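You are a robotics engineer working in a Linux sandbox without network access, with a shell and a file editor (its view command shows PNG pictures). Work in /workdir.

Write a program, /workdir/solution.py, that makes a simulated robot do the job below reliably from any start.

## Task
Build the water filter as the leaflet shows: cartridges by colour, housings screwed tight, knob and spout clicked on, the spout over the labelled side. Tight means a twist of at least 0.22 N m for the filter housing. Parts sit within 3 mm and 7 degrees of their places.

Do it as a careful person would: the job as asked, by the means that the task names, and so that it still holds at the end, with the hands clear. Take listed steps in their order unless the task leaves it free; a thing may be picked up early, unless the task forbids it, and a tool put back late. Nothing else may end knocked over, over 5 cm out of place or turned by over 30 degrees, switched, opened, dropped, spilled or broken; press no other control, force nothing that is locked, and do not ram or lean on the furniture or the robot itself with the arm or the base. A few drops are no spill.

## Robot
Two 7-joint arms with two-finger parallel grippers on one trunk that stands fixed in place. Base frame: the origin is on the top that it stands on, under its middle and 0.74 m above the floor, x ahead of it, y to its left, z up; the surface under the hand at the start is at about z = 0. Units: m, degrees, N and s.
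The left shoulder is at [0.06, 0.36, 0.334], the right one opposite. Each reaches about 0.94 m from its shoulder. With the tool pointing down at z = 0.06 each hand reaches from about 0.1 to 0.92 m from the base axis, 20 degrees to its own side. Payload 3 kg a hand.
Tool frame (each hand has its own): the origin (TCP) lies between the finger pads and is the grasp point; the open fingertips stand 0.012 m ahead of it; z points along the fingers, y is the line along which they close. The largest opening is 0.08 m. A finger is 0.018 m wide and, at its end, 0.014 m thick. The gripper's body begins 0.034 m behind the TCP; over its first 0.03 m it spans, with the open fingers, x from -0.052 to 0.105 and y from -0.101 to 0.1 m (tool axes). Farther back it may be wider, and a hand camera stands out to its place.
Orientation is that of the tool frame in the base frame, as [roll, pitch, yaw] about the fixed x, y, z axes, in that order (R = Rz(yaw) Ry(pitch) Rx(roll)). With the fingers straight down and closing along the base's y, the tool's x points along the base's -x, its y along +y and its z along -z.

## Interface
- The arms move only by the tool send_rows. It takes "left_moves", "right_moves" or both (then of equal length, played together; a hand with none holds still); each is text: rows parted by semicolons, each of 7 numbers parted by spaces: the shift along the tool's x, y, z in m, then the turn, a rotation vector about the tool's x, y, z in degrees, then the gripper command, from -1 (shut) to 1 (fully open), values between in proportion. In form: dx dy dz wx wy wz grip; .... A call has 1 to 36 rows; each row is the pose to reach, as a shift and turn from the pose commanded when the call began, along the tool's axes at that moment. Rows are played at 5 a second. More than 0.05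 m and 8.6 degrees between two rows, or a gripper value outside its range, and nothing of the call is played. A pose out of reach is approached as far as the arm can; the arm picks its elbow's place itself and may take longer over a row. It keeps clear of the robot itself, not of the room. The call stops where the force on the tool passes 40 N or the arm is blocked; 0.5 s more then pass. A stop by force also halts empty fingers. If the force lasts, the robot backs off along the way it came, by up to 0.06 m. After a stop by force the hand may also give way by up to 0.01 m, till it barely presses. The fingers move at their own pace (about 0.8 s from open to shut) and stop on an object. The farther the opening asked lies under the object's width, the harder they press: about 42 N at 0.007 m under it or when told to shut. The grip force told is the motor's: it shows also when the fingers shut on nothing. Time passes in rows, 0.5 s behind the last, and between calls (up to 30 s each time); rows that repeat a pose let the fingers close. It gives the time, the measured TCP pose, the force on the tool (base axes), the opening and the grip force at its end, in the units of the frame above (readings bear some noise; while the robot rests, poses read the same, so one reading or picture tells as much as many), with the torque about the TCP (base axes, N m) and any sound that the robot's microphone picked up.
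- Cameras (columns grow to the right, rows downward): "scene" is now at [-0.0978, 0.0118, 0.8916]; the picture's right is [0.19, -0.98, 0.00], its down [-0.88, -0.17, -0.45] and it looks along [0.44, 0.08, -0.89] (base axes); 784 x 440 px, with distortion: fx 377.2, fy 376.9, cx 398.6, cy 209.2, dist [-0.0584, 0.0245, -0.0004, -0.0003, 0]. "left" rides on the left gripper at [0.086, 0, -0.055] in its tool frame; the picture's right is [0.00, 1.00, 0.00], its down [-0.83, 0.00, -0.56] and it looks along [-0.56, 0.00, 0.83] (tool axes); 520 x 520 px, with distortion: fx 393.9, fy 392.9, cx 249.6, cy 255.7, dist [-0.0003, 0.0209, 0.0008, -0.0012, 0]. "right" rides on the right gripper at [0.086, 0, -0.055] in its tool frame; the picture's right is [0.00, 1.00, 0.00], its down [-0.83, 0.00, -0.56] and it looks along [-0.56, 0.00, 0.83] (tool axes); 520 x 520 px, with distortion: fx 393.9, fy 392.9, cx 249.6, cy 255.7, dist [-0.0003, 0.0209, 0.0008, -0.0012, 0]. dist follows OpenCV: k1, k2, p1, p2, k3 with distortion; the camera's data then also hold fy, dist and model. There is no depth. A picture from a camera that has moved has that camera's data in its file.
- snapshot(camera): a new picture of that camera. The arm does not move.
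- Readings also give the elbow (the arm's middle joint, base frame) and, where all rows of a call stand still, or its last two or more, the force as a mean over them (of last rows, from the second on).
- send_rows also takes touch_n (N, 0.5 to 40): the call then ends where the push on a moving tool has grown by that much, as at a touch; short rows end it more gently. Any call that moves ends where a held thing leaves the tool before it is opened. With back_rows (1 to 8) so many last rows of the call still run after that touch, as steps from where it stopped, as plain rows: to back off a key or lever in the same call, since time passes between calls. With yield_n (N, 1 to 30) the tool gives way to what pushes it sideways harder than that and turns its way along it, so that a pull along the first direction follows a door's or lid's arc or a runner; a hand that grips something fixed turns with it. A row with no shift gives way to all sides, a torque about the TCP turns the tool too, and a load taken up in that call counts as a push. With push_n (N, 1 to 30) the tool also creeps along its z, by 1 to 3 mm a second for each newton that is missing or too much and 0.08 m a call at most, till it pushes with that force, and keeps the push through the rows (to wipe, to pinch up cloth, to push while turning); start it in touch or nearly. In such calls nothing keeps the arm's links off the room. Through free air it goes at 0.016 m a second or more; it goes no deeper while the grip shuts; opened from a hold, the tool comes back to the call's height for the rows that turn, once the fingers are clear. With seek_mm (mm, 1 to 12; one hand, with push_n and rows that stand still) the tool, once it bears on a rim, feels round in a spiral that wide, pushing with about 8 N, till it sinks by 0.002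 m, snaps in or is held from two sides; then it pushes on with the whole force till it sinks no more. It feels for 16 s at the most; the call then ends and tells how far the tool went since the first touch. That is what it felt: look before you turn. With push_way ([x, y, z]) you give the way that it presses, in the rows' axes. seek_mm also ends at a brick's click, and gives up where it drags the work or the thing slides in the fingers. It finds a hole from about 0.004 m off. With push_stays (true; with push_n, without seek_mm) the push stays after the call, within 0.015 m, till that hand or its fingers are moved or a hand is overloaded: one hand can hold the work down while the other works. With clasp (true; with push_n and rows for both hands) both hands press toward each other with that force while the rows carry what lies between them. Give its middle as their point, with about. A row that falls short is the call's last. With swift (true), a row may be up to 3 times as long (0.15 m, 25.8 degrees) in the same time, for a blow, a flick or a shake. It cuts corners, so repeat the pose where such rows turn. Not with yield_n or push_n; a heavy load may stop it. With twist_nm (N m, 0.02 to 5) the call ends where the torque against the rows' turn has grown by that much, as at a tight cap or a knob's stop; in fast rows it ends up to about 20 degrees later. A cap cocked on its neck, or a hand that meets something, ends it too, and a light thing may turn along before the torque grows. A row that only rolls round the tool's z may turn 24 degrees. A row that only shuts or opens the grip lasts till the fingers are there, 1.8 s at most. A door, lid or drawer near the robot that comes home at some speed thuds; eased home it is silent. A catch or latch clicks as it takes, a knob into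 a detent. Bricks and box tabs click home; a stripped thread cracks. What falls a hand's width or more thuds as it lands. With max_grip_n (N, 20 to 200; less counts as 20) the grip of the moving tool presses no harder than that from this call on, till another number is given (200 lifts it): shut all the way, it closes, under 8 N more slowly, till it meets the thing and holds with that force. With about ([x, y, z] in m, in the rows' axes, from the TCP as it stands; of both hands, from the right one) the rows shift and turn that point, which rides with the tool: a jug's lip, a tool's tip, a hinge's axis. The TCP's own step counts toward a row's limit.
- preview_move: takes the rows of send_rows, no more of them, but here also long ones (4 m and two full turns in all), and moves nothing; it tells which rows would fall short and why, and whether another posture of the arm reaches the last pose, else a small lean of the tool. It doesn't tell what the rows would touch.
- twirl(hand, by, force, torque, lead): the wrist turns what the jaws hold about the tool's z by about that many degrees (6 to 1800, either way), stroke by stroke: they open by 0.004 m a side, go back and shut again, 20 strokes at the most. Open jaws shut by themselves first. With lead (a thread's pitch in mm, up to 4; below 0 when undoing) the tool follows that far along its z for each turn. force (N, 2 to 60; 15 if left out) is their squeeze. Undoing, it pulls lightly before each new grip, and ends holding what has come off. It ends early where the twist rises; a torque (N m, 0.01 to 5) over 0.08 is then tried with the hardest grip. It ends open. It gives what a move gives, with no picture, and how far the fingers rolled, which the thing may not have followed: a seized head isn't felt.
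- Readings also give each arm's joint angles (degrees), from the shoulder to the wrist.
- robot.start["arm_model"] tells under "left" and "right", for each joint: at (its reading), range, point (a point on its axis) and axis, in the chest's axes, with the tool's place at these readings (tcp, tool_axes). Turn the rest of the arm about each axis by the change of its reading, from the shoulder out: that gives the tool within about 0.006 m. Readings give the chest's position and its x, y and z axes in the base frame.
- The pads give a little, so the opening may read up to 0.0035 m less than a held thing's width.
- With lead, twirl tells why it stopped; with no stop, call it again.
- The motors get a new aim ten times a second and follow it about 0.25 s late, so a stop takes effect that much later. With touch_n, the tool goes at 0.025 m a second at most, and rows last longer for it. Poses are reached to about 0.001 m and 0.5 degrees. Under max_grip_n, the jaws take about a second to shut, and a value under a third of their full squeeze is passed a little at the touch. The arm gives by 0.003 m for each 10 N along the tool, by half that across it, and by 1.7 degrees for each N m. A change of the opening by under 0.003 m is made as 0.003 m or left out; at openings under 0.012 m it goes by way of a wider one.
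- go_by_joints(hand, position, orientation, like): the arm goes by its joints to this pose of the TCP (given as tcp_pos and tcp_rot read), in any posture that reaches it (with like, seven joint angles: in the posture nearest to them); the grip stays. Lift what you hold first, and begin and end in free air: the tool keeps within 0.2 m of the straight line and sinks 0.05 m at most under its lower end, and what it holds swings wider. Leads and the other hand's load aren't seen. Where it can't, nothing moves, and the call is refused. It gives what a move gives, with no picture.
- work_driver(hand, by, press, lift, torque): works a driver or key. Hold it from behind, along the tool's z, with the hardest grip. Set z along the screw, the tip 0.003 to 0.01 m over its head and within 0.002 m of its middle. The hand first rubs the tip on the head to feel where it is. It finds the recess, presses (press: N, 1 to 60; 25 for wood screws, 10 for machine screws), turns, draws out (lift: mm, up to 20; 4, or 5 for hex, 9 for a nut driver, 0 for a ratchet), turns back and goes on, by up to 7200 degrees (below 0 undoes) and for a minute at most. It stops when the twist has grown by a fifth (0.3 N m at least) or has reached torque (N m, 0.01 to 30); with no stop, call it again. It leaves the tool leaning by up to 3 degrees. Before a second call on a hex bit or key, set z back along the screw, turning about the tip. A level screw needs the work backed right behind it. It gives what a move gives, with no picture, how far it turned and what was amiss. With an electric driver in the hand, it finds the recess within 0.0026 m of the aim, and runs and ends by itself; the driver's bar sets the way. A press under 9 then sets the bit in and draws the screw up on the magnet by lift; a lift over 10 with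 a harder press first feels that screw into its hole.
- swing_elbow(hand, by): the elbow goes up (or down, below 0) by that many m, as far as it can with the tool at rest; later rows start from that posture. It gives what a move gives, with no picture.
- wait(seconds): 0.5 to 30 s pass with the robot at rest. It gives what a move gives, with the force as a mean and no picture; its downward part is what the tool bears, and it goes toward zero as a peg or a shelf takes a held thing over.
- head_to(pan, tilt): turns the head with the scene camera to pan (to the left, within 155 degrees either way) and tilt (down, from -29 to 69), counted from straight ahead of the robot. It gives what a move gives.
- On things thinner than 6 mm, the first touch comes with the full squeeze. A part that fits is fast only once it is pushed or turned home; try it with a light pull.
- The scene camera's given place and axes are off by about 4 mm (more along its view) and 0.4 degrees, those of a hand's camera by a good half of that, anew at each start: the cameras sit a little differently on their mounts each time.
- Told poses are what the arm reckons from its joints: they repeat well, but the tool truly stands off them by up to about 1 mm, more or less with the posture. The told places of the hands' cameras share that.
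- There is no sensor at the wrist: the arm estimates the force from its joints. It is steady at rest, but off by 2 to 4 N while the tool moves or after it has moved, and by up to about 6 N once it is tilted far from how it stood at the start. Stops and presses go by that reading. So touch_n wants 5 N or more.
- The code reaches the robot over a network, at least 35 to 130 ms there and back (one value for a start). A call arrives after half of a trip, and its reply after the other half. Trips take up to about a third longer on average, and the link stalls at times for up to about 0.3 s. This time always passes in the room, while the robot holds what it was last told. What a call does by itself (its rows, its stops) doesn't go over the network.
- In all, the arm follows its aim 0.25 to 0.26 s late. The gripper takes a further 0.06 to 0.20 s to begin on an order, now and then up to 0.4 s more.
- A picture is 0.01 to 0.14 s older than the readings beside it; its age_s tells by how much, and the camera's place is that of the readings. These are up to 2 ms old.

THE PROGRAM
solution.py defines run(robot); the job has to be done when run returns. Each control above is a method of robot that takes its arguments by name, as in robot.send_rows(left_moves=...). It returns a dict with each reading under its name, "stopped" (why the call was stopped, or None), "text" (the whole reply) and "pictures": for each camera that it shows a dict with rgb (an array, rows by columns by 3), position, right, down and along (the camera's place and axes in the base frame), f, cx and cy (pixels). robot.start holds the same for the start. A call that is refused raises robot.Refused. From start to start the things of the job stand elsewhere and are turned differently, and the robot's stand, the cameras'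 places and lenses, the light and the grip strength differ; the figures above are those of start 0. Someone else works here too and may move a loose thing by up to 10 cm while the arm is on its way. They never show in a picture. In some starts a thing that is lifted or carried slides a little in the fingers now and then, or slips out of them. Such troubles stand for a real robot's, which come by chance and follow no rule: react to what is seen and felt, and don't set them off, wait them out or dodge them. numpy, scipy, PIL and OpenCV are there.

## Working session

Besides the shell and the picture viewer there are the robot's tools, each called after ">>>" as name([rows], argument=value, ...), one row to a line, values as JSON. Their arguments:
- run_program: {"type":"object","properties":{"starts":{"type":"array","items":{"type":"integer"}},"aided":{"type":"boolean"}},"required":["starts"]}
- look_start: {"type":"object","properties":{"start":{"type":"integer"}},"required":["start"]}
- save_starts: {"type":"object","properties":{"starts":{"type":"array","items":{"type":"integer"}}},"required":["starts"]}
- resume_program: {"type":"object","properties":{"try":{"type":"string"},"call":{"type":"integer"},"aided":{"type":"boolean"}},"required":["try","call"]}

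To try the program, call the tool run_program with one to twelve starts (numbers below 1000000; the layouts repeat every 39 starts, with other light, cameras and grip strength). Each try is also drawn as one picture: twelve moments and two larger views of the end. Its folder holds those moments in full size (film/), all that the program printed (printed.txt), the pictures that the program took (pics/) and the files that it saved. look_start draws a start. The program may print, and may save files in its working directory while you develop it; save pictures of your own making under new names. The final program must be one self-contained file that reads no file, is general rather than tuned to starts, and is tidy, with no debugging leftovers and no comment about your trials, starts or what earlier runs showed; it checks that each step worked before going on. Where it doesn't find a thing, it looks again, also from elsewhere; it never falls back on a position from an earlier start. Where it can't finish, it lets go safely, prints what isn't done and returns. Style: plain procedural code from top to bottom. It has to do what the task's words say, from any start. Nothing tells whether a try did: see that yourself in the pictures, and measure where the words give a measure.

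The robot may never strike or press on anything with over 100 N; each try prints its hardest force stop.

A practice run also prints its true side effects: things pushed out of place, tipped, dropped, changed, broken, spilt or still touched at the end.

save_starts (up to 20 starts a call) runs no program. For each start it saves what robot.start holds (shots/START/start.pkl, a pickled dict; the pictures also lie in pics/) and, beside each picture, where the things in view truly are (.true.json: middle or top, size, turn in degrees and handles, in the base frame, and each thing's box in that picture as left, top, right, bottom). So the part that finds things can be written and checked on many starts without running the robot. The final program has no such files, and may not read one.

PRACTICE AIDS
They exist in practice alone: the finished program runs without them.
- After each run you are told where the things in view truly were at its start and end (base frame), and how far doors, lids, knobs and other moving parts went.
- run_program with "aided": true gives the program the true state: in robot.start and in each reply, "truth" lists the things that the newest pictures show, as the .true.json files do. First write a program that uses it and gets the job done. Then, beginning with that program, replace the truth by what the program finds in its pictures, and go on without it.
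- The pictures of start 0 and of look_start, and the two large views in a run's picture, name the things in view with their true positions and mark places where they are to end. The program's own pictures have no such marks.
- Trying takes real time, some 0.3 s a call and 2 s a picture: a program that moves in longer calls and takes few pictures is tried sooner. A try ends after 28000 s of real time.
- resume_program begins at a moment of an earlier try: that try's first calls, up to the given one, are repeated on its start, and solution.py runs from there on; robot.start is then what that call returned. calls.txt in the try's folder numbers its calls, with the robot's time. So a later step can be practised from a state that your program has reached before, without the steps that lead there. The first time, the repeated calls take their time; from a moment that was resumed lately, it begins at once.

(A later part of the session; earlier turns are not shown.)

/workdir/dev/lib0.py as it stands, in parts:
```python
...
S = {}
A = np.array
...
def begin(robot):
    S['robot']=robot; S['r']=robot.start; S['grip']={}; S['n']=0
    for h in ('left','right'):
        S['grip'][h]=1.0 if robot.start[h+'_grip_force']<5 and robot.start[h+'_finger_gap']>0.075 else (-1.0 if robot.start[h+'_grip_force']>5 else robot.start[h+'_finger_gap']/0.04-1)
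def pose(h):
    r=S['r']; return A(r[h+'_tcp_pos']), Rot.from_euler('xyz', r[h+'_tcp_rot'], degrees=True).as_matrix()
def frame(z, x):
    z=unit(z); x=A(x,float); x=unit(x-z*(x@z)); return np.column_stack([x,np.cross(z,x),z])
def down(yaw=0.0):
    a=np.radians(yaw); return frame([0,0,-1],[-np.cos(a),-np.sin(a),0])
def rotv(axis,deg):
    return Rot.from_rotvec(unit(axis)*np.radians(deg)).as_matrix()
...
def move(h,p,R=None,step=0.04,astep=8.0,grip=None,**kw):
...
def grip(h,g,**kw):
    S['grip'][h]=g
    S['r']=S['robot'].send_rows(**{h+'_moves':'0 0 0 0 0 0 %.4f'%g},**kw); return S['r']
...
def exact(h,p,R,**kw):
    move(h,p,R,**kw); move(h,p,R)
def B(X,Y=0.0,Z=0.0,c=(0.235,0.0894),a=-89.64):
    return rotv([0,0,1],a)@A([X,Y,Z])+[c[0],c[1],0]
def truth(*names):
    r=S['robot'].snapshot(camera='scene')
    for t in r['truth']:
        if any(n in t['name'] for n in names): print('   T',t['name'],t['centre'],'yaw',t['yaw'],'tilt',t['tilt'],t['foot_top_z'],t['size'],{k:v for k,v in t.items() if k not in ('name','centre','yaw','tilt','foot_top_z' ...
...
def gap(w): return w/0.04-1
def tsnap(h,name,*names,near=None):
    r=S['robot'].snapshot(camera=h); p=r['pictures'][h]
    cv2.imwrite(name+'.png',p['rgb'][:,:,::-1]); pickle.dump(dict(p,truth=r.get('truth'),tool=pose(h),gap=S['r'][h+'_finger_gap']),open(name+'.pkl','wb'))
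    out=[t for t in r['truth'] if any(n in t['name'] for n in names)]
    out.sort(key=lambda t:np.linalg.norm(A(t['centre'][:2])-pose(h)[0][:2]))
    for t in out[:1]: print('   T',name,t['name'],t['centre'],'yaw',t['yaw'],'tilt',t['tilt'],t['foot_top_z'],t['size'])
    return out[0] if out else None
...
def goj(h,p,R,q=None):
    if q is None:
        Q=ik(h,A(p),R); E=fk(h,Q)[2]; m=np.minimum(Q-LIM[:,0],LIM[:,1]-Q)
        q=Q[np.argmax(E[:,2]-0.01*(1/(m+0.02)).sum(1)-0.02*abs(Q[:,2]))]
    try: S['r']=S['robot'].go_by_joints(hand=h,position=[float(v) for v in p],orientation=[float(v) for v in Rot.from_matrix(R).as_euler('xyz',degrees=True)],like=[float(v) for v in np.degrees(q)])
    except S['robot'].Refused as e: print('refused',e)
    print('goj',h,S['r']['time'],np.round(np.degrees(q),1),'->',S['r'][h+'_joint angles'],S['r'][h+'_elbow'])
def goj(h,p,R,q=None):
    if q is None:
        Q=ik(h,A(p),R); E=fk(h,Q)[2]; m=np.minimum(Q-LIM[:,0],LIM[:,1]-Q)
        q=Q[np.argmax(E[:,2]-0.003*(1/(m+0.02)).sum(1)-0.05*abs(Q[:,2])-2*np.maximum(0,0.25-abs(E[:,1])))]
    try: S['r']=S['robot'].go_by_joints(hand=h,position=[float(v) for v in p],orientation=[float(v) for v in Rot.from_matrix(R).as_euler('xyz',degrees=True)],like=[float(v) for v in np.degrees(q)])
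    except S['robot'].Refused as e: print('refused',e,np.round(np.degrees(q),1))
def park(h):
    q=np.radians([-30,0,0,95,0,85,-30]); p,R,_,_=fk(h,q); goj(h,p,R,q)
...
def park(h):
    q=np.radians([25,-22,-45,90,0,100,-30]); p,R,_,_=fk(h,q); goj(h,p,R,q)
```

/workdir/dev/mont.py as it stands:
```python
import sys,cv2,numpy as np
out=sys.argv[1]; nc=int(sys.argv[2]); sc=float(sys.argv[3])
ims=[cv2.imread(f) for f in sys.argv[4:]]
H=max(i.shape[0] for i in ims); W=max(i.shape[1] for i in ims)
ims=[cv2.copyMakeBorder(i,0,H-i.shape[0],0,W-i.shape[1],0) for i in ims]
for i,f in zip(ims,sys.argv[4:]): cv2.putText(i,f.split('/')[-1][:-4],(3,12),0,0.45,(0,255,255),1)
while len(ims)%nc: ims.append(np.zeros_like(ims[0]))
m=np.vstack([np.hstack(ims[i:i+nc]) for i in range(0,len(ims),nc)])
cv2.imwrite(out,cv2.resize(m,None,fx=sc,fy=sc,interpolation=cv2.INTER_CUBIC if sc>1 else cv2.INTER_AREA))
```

View /workdir/view/a.png

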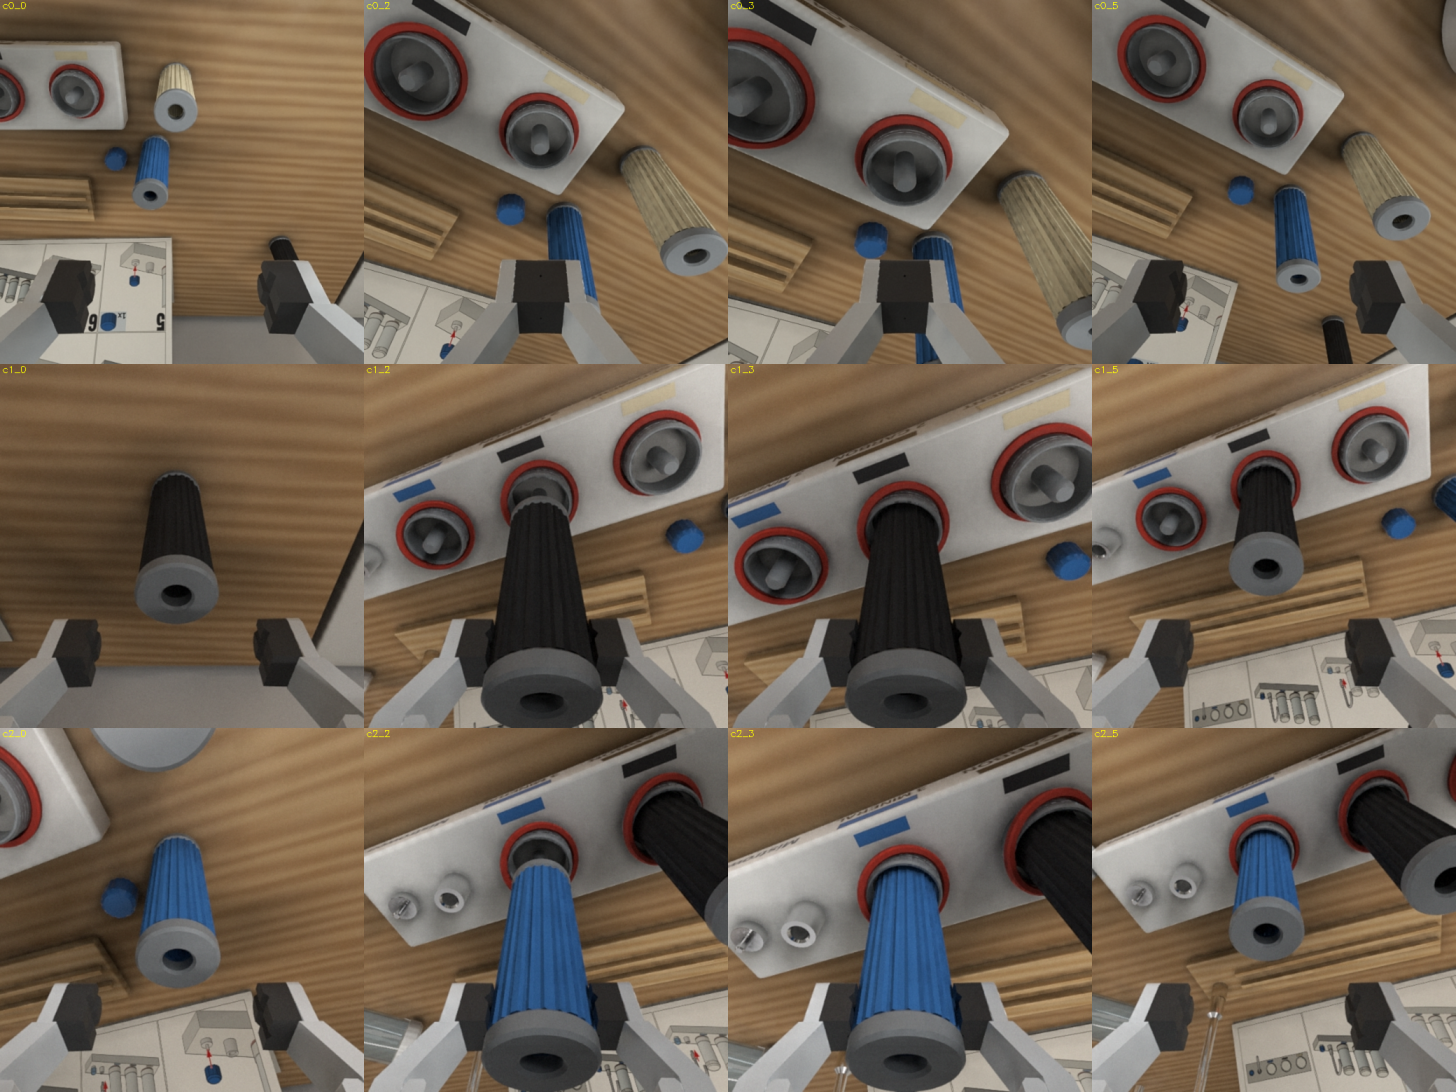

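```bash
cd /workdir; cat >> dev/lib0.py <<'EOF'
def show(tag,h):
    r=S['r']; print(tag,h[0],r['time'],r[h+'_tcp_pos'],r[h+'_tcp_rot'],'F',r[h+'_ft_force'],'M',r[h+'_moment'],'gap',r[h+'_finger_gap'],r[h+'_grip_force'])
    extra=[l[:260] for l in r['text'].split('\n') if not l.startswith(('time','left_','right_','chest','head pan','left joints','right joints','stops so'))]
    if extra: print('    ',extra)
def still(h,n,**kw):
    S['r']=S['robot'].send_rows(**{h+'_moves':';'.join(['0 0 0 0 0 0 %.3f'%S['grip'][h]]*n)},**kw)
EOF
cat > dev/e8.py <<'EOF'
def housing(robot):
    h='right'; park('left')
    R=down(-92); off=R[:,1]*0.026; c=A([0.402,0.077,0])+off; X=-0.05
    goj(h,c+[0,0,0.25],R); move(h,c+[0,0,0.05],R,grip=gap(0.016)); move(h,c+[0,0,0.033],R,step=0.01)
    grip(h,-1,max_grip_n=20); move(h,c+[0,0,0.2],R)
    R2=down(90); o2=R2[:,1]*0.025
    goj(h,B(X,0,0.2)+o2,R2); move(h,B(X,0,0.08)+o2,R2); move(h,B(X,0,0.066)+o2,R2,step=0.007)
    grip(h,gap(0.012)); move(h,B(X,0,0.2)+o2,R2); tsnap(h,'w','ring')
    a=A([np.cos(np.radians(41)),np.sin(np.radians(41)),0]); up=A([0,0,1.]); al=np.radians(45)
    R=frame(-(a*np.sin(al)+up*np.cos(al)),-a*np.cos(al)+up*np.sin(al)); p=A([0.386,-0.236,0.0285])+a*0.055
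    move(h,B(X,0,0.3)+o2,R2,grip=1); goj(h,p+[0,0,0.25],R); move(h,p+[0,0,0.06],R); tsnap(h,'h0','housing'); move(h,p,R,step=0.02); show('at',h)
    grip(h,-1,max_grip_n=200); show('grip',h); move(h,p+[0,0,0.15],R); show('up',h); tsnap(h,'h1','housing')
    R=rotv(np.cross(a,up),90)@R; p=A([0.45,-0.28,0.0])
    goj(h,p+[0,0,0.2],R); tsnap(h,'h2','housing'); move(h,p+[0,0,0.13],R); move(h,p+[0,0,0.115],R,step=0.004,touch_n=6); show('stand',h)
    grip(h,1); move(h,pose(h)[0]-R[:,2]*0.05,R); t=tsnap(h,'h3','housing'); move(h,pose(h)[0]+[0,0,0.05],R)
    R=down(30); p=A([*t['centre'][:2],0]); goj(h,p+[0,0,0.2],R); tsnap(h,'h4','housing'); move(h,p+[0,0,0.119],R); grip(h,-1); show('grip',h)
    move(h,p+[0,0,0.34],R); R=down(60); goj(h,B(X,0,0.34),R); move(h,B(X,0,0.19),R); exact(h,B(X,0,0.185),R); tsnap(h,'h5','housing')
    move(h,B(X,0,0.15),R,step=0.004,touch_n=6); show('touch',h); tsnap(h,'h6','housing')
    still(h,4,push_n=10); show('push',h)
    for i in range(3):
        S['r']=robot.twirl(hand=h,by=360,force=40,torque=0.3,lead=3); show('twirl',h); tsnap(h,'h7%d'%i,'housing'); truth('base')
def rest(robot):
    h='left'; park('right')
    R=down(80); c=A([0.333,0.248,0]); goj(h,c+[0,0,0.25],R); move(h,c+[0,0,0.06],R,grip=gap(0.045)); tsnap(h,'k0','knob'); move(h,c+[0,0,0.018],R,step=0.02); show('at',h)
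    grip(h,-1,max_grip_n=200); show('grip',h); move(h,c+[0,0,0.25],R); X=0.152
    R=down(-90); goj(h,B(X,0,0.25),R); move(h,B(X,0,0.09),R); exact(h,B(X,0,0.08),R); tsnap(h,'k1','knob')
    move(h,B(X,0,0.055),R,step=0.003,touch_n=6); show('touch',h); tsnap(h,'k2','knob')
    for f in (10,20,28): still(h,6,push_n=f); show('push',h)
    tsnap(h,'k3','knob'); move(h,pose(h)[0]+[0,0,0.006],R,step=0.002,touch_n=5); show('pull',h)
    grip(h,gap(0.045)); move(h,B(X,0,0.3),R); tsnap(h,'k4','knob')
    park('left'); h='right'
    R=down(88); c=A([0.397,-0.079,0]); goj(h,c+[0,0,0.3],R); move(h,c+[0,0,0.21],R,grip=gap(0.04)); tsnap(h,'s0','spout'); move(h,c+[0,0,0.15],R,step=0.02); show('at',h)
    grip(h,-1,max_grip_n=200); show('grip',h); tsnap(h,'s1','spout'); move(h,c+[0,0,0.19],R,step=0.01); show('up',h); move(h,c+[0,0,0.33],R); t=tsnap(h,'s2','spout')
    X=0.105; R=down(0.4); goj(h,B(X,0,0.33),R); exact(h,B(X,0,0.21),R); tsnap(h,'s3','spout')
    move(h,B(X,0,0.165),R,step=0.004,touch_n=6); show('touch',h); tsnap(h,'s4','spout')
    still(h,4,push_n=20,seek_mm=5); show('seek',h); tsnap(h,'s5','spout')
    still(h,6,push_n=28); show('push',h); move(h,pose(h)[0]+[0,0,0.008],R,step=0.002,touch_n=5); show('pull',h)
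    grip(h,gap(0.04)); move(h,B(X,0,0.3),R); tsnap(h,'s6','spout')
def run(robot):
    begin(robot)
    if abs(robot.start['pictures']['scene']['f']-377.2)<0.05: housing(robot)
    else: rest(robot)
EOF
cat dev/lib0.py dev/e8.py > solution.py
```

```text
(no output)
```

>>> run_program(starts=[0,39], aided=true)

```text
start 0: the program ran to its end; ended at 66 s after 50 calls; force stops 3, the hardest at 47 N; side effects: none; picture: runs/013_start0/film.png
truly, at the start (base frame, m): filter base middle [0.235, 0.089, 0.032], turned -90.0 degrees; sealing ring middle [0.405, 0.164, 0.023], turned -92.0 degrees; sediment cartridge middle [0.229, 0.328, 0.056], turned 25.0 degrees; sealing ring middle [0.402, 0.077, 0.023], turned -92.0 degrees; carbon cartridge middle [0.504, 0.51, 0.056], turned -62.0 degrees; sealing ring middle [0.399, -0.01, 0.023], turned -92.0 degrees; mineral cartridge middle [0.318, 0.302, 0.056], turned -173.0 degrees; filter housing middle [0.206, -0.163, 0.028], turned -161.0 degrees; filter housing middle [0.224, -0.274, 0.028], turned -3.0 degrees; filter housing middle [0.386, -0.236, 0.028], turned 41.0 degrees; valve knob middle [0.333, 0.248, 0.01], turned 173.0 degrees; filter spout middle [0.405, -0.108, 0.095], turned -2.0 degrees; filter leaflet middle [0.589, 0.115, 0.133], turned -89.0 degrees; ribbed parts board middle [0.401, 0.054, 0.016], turned -92.0 degrees
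truly, at the end (base frame, m): filter base middle [0.235, 0.089, 0.032], turned -90.0 degrees; sealing ring middle [0.405, 0.166, 0.023], turned -92.0 degrees; sediment cartridge middle [0.229, 0.328, 0.056], turned 25.0 degrees; sealing ring middle [0.235, 0.139, 0.04], turned 90.0 degrees; carbon cartridge middle [0.504, 0.51, 0.056], turned -62.0 degrees; mineral cartridge middle [0.318, 0.302, 0.056], turned -173.0 degrees; filter housing middle [0.206, -0.163, 0.028], turned -161.0 degrees; filter housing middle [0.224, -0.274, 0.028], turned -3.0 degrees; filter housing middle [0.386, -0.236, 0.028], turned 41.0 degrees; valve knob middle [0.333, 0.248, 0.01], turned 173.0 degrees; ribbed parts board middle [0.402, 0.056, 0.016], turned -92.0 degrees; filter leaflet middle [0.59, 0.116, 0.133], turned -89.0 degrees
anded pose is now the measured one']
grip r 30.1 [0.4315, -0.2004, 0.1547] [175.2, -43.7, -135.0] F [0.6, -2.3, 3.4] M [0.56, 0.29, -0.29] gap 0.0 32.3
up r 30.9 [0.4273, -0.1998, 0.1779] [-179.4, -45.0, -139.6] F [0.0, -1.1, 0.4] M [0.18, -0.16, 0.1] gap 0.0 32.3
   T h1 filter housing [0.386, -0.236, 0.028] yaw 41.0 tilt 90 [0.0, 0.057] [0.057, 0.057, 0.13]
   T h2 filter housing [0.386, -0.236, 0.028] yaw 41.0 tilt 90 [0.0, 0.057] [0.057, 0.057, 0.13]
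stand r 37.4 [0.4501, -0.2805, 0.115] [179.9, 45.1, -139.0] F [1.2, -0.3, 0.3] M [-0.01, 0.13, 0.19] gap 0.0 32.5
   T h3 filter housing [0.386, -0.236, 0.028] yaw 41.0 tilt 90 [0.0, 0.057] [0.057, 0.057, 0.13]
   T h4 filter housing [0.386, -0.236, 0.028] yaw 41.0 tilt 90 [0.0, 0.057] [0.057, 0.057, 0.13]
grip r 47.6 [0.3858, -0.2361, 0.1188] [-179.9, 0.1, -150.0] F [0.9, -0.4, 0.4] M [0.12, -0.03, 0.02] gap 0.0 32.2
   T h5 filter housing [0.206, -0.163, 0.028] yaw -161.0 tilt 90 [-0.005, 0.062] [0.057, 0.057, 0.13]
touch r 57.3 [0.2348, 0.1391, 0.15] [179.9, 0.1, -120.1] F [0.8, -0.1, 1.3] M [0.18, 0.07, 0.19] gap 0.0 32.3
   T h6 filter housing [0.206, -0.163, 0.028] yaw -161.0 tilt 90 [-0.005, 0.062] [0.057, 0.057, 0.13]
push r 58.8 [0.2347, 0.1395, 0.137] [179.9, 0.1, -120.0] F [0.9, 0.8, 1.6] M [-0.11, -0.01, 0.02] gap 0.0 32.4
twirl r 60.9 [0.2347, 0.1395, 0.1372] [179.9, 0.1, -120.0] F [0.9, 0.8, 1.6] M [-0.1, -0.02, 0.03] gap 0.0 32.6
     ['fingers rolled: 0.0', 'strokes: 0', 'stopped: the jaws are shut, and hold nothing']
   T h70 filter housing [0.206, -0.163, 0.028] yaw -161.0 tilt 90 [-0.005, 0.062] [0.057, 0.057, 0.13]
   T filter base [0.235, 0.089, 0.032] yaw -90.0 tilt 0 [0.0, 0.064] [0.36, 0.09, 0.064] {}
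twirl r 63.2 [0.2347, 0.1395, 0.1372] [179.9, 0.1, -120.0] F [0.9, 0.7, 1.6] M [-0.1, -0.02, 0.02] gap 0.0 32.5
     ['fingers rolled: 0.0', 'strokes: 0', 'stopped: the jaws are shut, and hold nothing']
   T h71 filter housing [0.206, -0.163, 0.028] yaw -161.0 tilt 90 [-0.005, 0.062] [0.057, 0.057, 0.13]
   T filter base [0.235, 0.089, 0.032] yaw -90.0 tilt 0 [0.0, 0.064] [0.36, 0.09, 0.064] {}
twirl r 65.4 [0.2347, 0.1395, 0.1372] [179.9, 0.1, -120.0] F [0.9, 0.8, 1.6] M [-0.1, -0.02, 0.01] gap 0.0 32.5
     ['fingers rolled: 0.0', 'strokes: 0', 'stopped: the jaws are shut, and hold nothing']
   T h72 filter housing [0.206, -0.163, 0.028] yaw -161.0 tilt 90 [-0.005, 0.062] [0.057, 0.057, 0.13]
   T filter base [0.235, 0.089, 0.032] yaw -90.0 tilt 0 [0.0, 0.064] [0.36, 0.09, 0.064] {}

start 39: the program ran to its end; ended at 73 s after 45 calls; force stops 2, the hardest at 60 N; side effects: none; picture: runs/013_start39/film.png
truly, at the start (base frame, m): filter base middle [0.235, 0.089, 0.032], turned -90.0 degrees; sealing ring middle [0.405, 0.164, 0.023], turned -92.0 degrees; sediment cartridge middle [0.229, 0.328, 0.056], turned 25.0 degrees; sealing ring middle [0.402, 0.077, 0.023], turned -92.0 degrees; carbon cartridge middle [0.504, 0.51, 0.056], turned -62.0 degrees; sealing ring middle [0.399, -0.01, 0.023], turned -92.0 degrees; mineral cartridge middle [0.318, 0.302, 0.056], turned -173.0 degrees; filter housing middle [0.206, -0.163, 0.028], turned -161.0 degrees; filter housing middle [0.224, -0.274, 0.028], turned -3.0 degrees; filter housing middle [0.386, -0.236, 0.028], turned 41.0 degrees; valve knob middle [0.333, 0.248, 0.01], turned 173.0 degrees; filter spout middle [0.405, -0.108, 0.095], turned -2.0 degrees; filter leaflet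 middle [0.589, 0.115, 0.133], turned -89.0 degrees; ribbed parts board middle [0.401, 0.054, 0.016], turned -92.0 degrees
truly, at the end (base frame, m): filter base middle [0.235, 0.089, 0.032], turned -90.0 degrees; sealing ring middle [0.404, 0.163, 0.023], turned -93.0 degrees; sediment cartridge middle [0.229, 0.328, 0.056], turned 25.0 degrees; sealing ring middle [0.4, 0.076, 0.023], turned -93.0 degrees; carbon cartridge middle [0.504, 0.51, 0.056], turned -62.0 degrees; sealing ring middle [0.395, -0.011, 0.023], turned -93.0 degrees; mineral cartridge middle [0.318, 0.302, 0.056], turned -172.0 degrees; filter housing middle [0.206, -0.163, 0.028], turned -161.0 degrees; filter housing middle [0.224, -0.274, 0.028], turned -3.0 degrees; filter housing middle [0.386, -0.236, 0.028], turned 41.0 degrees; valve knob middle [0.333, 0.248, 0.01], turned 173.0 degrees; filter spout middle [0.126, 0.137, 0.028], turned 40.0 degrees; ribbed parts board middle [0.398, 0.053, 0.016], turned -93.0 degrees; filter leaflet middle [0.589, 0.115, 0.133], turned -89.0 degrees
the row's line, as far along as the tool got"]
   T k2 valve knob [0.333, 0.248, 0.01] yaw 173.0 tilt 0 [0.0, 0.02] [0.028, 0.028, 0.02]
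push l 22.0 [0.2356, -0.0618, 0.0683] [-179.7, 0.0, 90.0] F [-2.5, 2.6, 11.5] M [0.21, -0.2, 0.08] gap 0.0 25.7
push l 23.7 [0.2356, -0.0618, 0.0682] [-179.7, 0.1, 90.0] F [-3.7, 5.8, 19.7] M [0.22, -0.16, 0.09] gap 0.0 26.3
push l 25.5 [0.2357, -0.0618, 0.0682] [-179.8, 0.1, 90.0] F [-5.0, 8.6, 27.5] M [0.23, -0.13, 0.08] gap 0.0 26.1
   T k3 valve knob [0.333, 0.248, 0.01] yaw 173.0 tilt 0 [0.0, 0.02] [0.028, 0.028, 0.02]
pull l 26.9 [0.2355, -0.0618, 0.0683] [179.7, 0.1, 89.9] F [-2.0, 2.8, 11.3] M [0.18, -0.16, 0.04] gap 0.0 25.9
   T k4 valve knob [0.333, 0.248, 0.01] yaw 173.0 tilt 0 [0.0, 0.02] [0.028, 0.028, 0.02]
   T s0 filter spout [0.405, -0.108, 0.095] yaw -2.0 tilt 3 [0.012, 0.178] [0.018, 0.085, 0.163]
at r 38.1 [0.3977, -0.0785, 0.1505] [-179.7, 0.0, -91.7] F [0.6, -0.1, 0.2] M [0.12, 0.48, -0.28] gap 0.04 0.1
grip r 39.3 [0.3977, -0.0784, 0.1509] [-179.6, 0.0, -91.7] F [1.4, 0.0, 0.7] M [0.15, 0.5, -0.27] gap 0.0093 43.4
   T s1 filter spout [0.4, -0.108, 0.096] yaw 1.0 tilt 3 [0.013, 0.179] [0.018, 0.085, 0.163]
up r 40.7 [0.3971, -0.0788, 0.1899] [179.9, 0.1, -91.7] F [-0.4, -0.8, 0.3] M [0.16, 0.15, -0.2] gap 0.0093 42.5
   T s2 filter spout [0.398, -0.109, 0.275] yaw 1.0 tilt 2 [0.192, 0.358] [0.018, 0.085, 0.163]
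   T s3 filter spout [0.207, -0.019, 0.155] yaw -86.0 tilt 3 [0.072, 0.238] [0.018, 0.085, 0.163]
touch r 49.4 [0.2354, -0.0157, 0.1944] [-179.7, 0.2, -179.5] F [-0.4, 0.5, 1.1] M [0.07, 0.08, -0.23] gap 0.0093 43.0
     ["stopped in row 6 (right hand): the force on the tool changed by as much as was asked; the commanded pose now lies on the row's line, as far along as the tool got"]
   T s4 filter spout [0.206, -0.02, 0.139] yaw -86.0 tilt 3 [0.056, 0.222] [0.018, 0.085, 0.163]
seek r 66.4 [0.2402, -0.0169, 0.1939] [179.3, 0.1, -179.5] F [-0.3, 2.9, 8.1] M [0.21, 0.14, -0.21] gap 0.0093 43.3
     ['the right tool went since the first touch: [0.0048, -0.0015, -0.0007]']
   T s5 filter spout [0.209, -0.021, 0.141] yaw -83.0 tilt 1 [0.059, 0.222] [0.018, 0.085, 0.163]
push r 68.3 [0.2411, -0.0154, 0.194] [179.4, 0.0, -179.5] F [-2.2, 0.7, 27.1] M [0.01, 0.43, -0.17] gap 0.0093 42.9
pull r 69.8 [0.2404, -0.0159, 0.1937] [-180.0, 0.3, -179.9] F [1.1, 1.9, 8.9] M [0.32, 0.09, -0.18] gap 0.0093 43.3
   T s6 filter spout [0.126, 0.137, 0.028] yaw 40.0 tilt 108 [-0.006, 0.062] [0.018, 0.085, 0.163]
```

```bash
cd /workdir; for r in $(ls -d runs/*|tail -2); do echo $r $(stat -c '%w' $r | cut -c12-19) $(stat -c '%y' $r | cut -c12-19); cat $r/printed.txt; done; R=$(ls -d runs/*|tail -2|head -1);  python3 dev/mont.py view/a.png 4 0.7 $R/h[0-6].png $R/h70.png;  R=$(ls -d runs/*|tail -1);  python3 dev/mont.py view/b.png 4 0.7 $R/k[0-3].png $R/s[0-6].png
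```

```text
runs/013_start0 20:43:52 20:46:12
   T w sealing ring [0.235, 0.139, 0.04] yaw 90.0 tilt 0 [0.037, 0.042] [0.057, 0.057, 0.005]
   T h0 filter housing [0.386, -0.236, 0.028] yaw 41.0 tilt 90 [0.0, 0.057] [0.057, 0.057, 0.13]
at r 28.3 [0.4311, -0.2002, 0.1539] [174.6, -43.4, -134.6] F [0.7, -1.6, 1.4] M [0.35, 0.16, -0.24] gap 0.0798 0.1
     ['stopped in row 3 (right hand): the force on the tool passed its limit at 47 N (the readings are from after the stop); the commanded pose is now the measured one']
grip r 30.1 [0.4315, -0.2004, 0.1547] [175.2, -43.7, -135.0] F [0.6, -2.3, 3.4] M [0.56, 0.29, -0.29] gap 0.0 32.3
up r 30.9 [0.4273, -0.1998, 0.1779] [-179.4, -45.0, -139.6] F [0.0, -1.1, 0.4] M [0.18, -0.16, 0.1] gap 0.0 32.3
   T h1 filter housing [0.386, -0.236, 0.028] yaw 41.0 tilt 90 [0.0, 0.057] [0.057, 0.057, 0.13]
   T h2 filter housing [0.386, -0.236, 0.028] yaw 41.0 tilt 90 [0.0, 0.057] [0.057, 0.057, 0.13]
stand r 37.4 [0.4501, -0.2805, 0.115] [179.9, 45.1, -139.0] F [1.2, -0.3, 0.3] M [-0.01, 0.13, 0.19] gap 0.0 32.5
   T h3 filter housing [0.386, -0.236, 0.028] yaw 41.0 tilt 90 [0.0, 0.057] [0.057, 0.057, 0.13]
   T h4 filter housing [0.386, -0.236, 0.028] yaw 41.0 tilt 90 [0.0, 0.057] [0.057, 0.057, 0.13]
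grip r 47.6 [0.3858, -0.2361, 0.1188] [-179.9, 0.1, -150.0] F [0.9, -0.4, 0.4] M [0.12, -0.03, 0.02] gap 0.0 32.2
   T h5 filter housing [0.206, -0.163, 0.028] yaw -161.0 tilt 90 [-0.005, 0.062] [0.057, 0.057, 0.13]
touch r 57.3 [0.2348, 0.1391, 0.15] [179.9, 0.1, -120.1] F [0.8, -0.1, 1.3] M [0.18, 0.07, 0.19] gap 0.0 32.3
   T h6 filter housing [0.206, -0.163, 0.028] yaw -161.0 tilt 90 [-0.005, 0.062] [0.057, 0.057, 0.13]
push r 58.8 [0.2347, 0.1395, 0.137] [179.9, 0.1, -120.0] F [0.9, 0.8, 1.6] M [-0.11, -0.01, 0.02] gap 0.0 32.4
twirl r 60.9 [0.2347, 0.1395, 0.1372] [179.9, 0.1, -120.0] F [0.9, 0.8, 1.6] M [-0.1, -0.02, 0.03] gap 0.0 32.6
     ['fingers rolled: 0.0', 'strokes: 0', 'stopped: the jaws are shut, and hold nothing']
   T h70 filter housing [0.206, -0.163, 0.028] yaw -161.0 tilt 90 [-0.005, 0.062] [0.057, 0.057, 0.13]
   T filter base [0.235, 0.089, 0.032] yaw -90.0 tilt 0 [0.0, 0.064] [0.36, 0.09, 0.064] {}
twirl r 63.2 [0.2347, 0.1395, 0.1372] [179.9, 0.1, -120.0] F [0.9, 0.7, 1.6] M [-0.1, -0.02, 0.02] gap 0.0 32.5
     ['fingers rolled: 0.0', 'strokes: 0', 'stopped: the jaws are shut, and hold nothing']
   T h71 filter housing [0.206, -0.163, 0.028] yaw -161.0 tilt 90 [-0.005, 0.062] [0.057, 0.057, 0.13]
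   T filter base [0.235, 0.089, 0.032] yaw -90.0 tilt 0 [0.0, 0.064] [0.36, 0.09, 0.064] {}
twirl r 65.4 [0.2347, 0.1395, 0.1372] [179.9, 0.1, -120.0] F [0.9, 0.8, 1.6] M [-0.1, -0.02, 0.01] gap 0.0 32.5
     ['fingers rolled: 0.0', 'strokes: 0', 'stopped: the jaws are shut, and hold nothing']
   T h72 filter housing [0.206, -0.163, 0.028] yaw -161.0 tilt 90 [-0.005, 0.062] [0.057, 0.057, 0.13]
   T filter base [0.235, 0.089, 0.032] yaw -90.0 tilt 0 [0.0, 0.064] [0.36, 0.09, 0.064] {}
runs/013_start39 20:43:55 20:46:43
   T k0 valve knob [0.333, 0.248, 0.01] yaw 173.0 tilt 0 [0.0, 0.02] [0.028, 0.028, 0.02]
at l 9.1 [0.3377, 0.2438, 0.0691] [179.4, 3.5, -100.1] F [-2.0, -1.7, 0.5] M [0.34, -0.11, -0.17] gap 0.045 0.1
     ['stopped in row 2 (left hand): the force on the tool passed its limit at 60 N (the readings are from after the stop); the commanded pose is now the measured one']
grip l 10.3 [0.338, 0.2438, 0.0654] [179.8, 1.9, -100.0] F [0.4, -0.9, 0.7] M [0.35, 0.08, -0.09] gap 0.0 25.6
   T k1 valve knob [0.333, 0.248, 0.01] yaw 173.0 tilt 0 [0.0, 0.02] [0.028, 0.028, 0.02]
touch l 20.1 [0.2356, -0.0618, 0.0683] [-179.7, 0.0, 90.0] F [-1.1, -0.9, 1.2] M [0.17, -0.23, 0.07] gap 0.0 26.0
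     ["stopped in row 6 (left hand): the force on the tool changed by as much as was asked; the commanded pose now lies on the row's line, as far along as the tool got"]
   T k2 valve knob [0.333, 0.248, 0.01] yaw 173.0 tilt 0 [0.0, 0.02] [0.028, 0.028, 0.02]
push l 22.0 [0.2356, -0.0618, 0.0683] [-179.7, 0.0, 90.0] F [-2.5, 2.6, 11.5] M [0.21, -0.2, 0.08] gap 0.0 25.7
push l 23.7 [0.2356, -0.0618, 0.0682] [-179.7, 0.1, 90.0] F [-3.7, 5.8, 19.7] M [0.22, -0.16, 0.09] gap 0.0 26.3
push l 25.5 [0.2357, -0.0618, 0.0682] [-179.8, 0.1, 90.0] F [-5.0, 8.6, 27.5] M [0.23, -0.13, 0.08] gap 0.0 26.1
   T k3 valve knob [0.333, 0.248, 0.01] yaw 173.0 tilt 0 [0.0, 0.02] [0.028, 0.028, 0.02]
pull l 26.9 [0.2355, -0.0618, 0.0683] [179.7, 0.1, 89.9] F [-2.0, 2.8, 11.3] M [0.18, -0.16, 0.04] gap 0.0 25.9
   T k4 valve knob [0.333, 0.248, 0.01] yaw 173.0 tilt 0 [0.0, 0.02] [0.028, 0.028, 0.02]
   T s0 filter spout [0.405, -0.108, 0.095] yaw -2.0 tilt 3 [0.012, 0.178] [0.018, 0.085, 0.163]
at r 38.1 [0.3977, -0.0785, 0.1505] [-179.7, 0.0, -91.7] F [0.6, -0.1, 0.2] M [0.12, 0.48, -0.28] gap 0.04 0.1
grip r 39.3 [0.3977, -0.0784, 0.1509] [-179.6, 0.0, -91.7] F [1.4, 0.0, 0.7] M [0.15, 0.5, -0.27] gap 0.0093 43.4
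   T s1 filter spout [0.4, -0.108, 0.096] yaw 1.0 tilt 3 [0.013, 0.179] [0.018, 0.085, 0.163]
up r 40.7 [0.3971, -0.0788, 0.1899] [179.9, 0.1, -91.7] F [-0.4, -0.8, 0.3] M [0.16, 0.15, -0.2] gap 0.0093 42.5
   T s2 filter spout [0.398, -0.109, 0.275] yaw 1.0 tilt 2 [0.192, 0.358] [0.018, 0.085, 0.163]
   T s3 filter spout [0.207, -0.019, 0.155] yaw -86.0 tilt 3 [0.072, 0.238] [0.018, 0.085, 0.163]
touch r 49.4 [0.2354, -0.0157, 0.1944] [-179.7, 0.2, -179.5] F [-0.4, 0.5, 1.1] M [0.07, 0.08, -0.23] gap 0.0093 43.0
     ["stopped in row 6 (right hand): the force on the tool changed by as much as was asked; the commanded pose now lies on the row's line, as far along as the tool got"]
   T s4 filter spout [0.206, -0.02, 0.139] yaw -86.0 tilt 3 [0.056, 0.222] [0.018, 0.085, 0.163]
seek r 66.4 [0.2402, -0.0169, 0.1939] [179.3, 0.1, -179.5] F [-0.3, 2.9, 8.1] M [0.21, 0.14, -0.21] gap 0.0093 43.3
     ['the right tool went since the first touch: [0.0048, -0.0015, -0.0007]']
   T s5 filter spout [0.209, -0.021, 0.141] yaw -83.0 tilt 1 [0.059, 0.222] [0.018, 0.085, 0.163]
push r 68.3 [0.2411, -0.0154, 0.194] [179.4, 0.0, -179.5] F [-2.2, 0.7, 27.1] M [0.01, 0.43, -0.17] gap 0.0093 42.9
pull r 69.8 [0.2404, -0.0159, 0.1937] [-180.0, 0.3, -179.9] F [1.1, 1.9, 8.9] M [0.32, 0.09, -0.18] gap 0.0093 43.3
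   T s6 filter spout [0.126, 0.137, 0.028] yaw 40.0 tilt 108 [-0.006, 0.062] [0.018, 0.085, 0.163]
```

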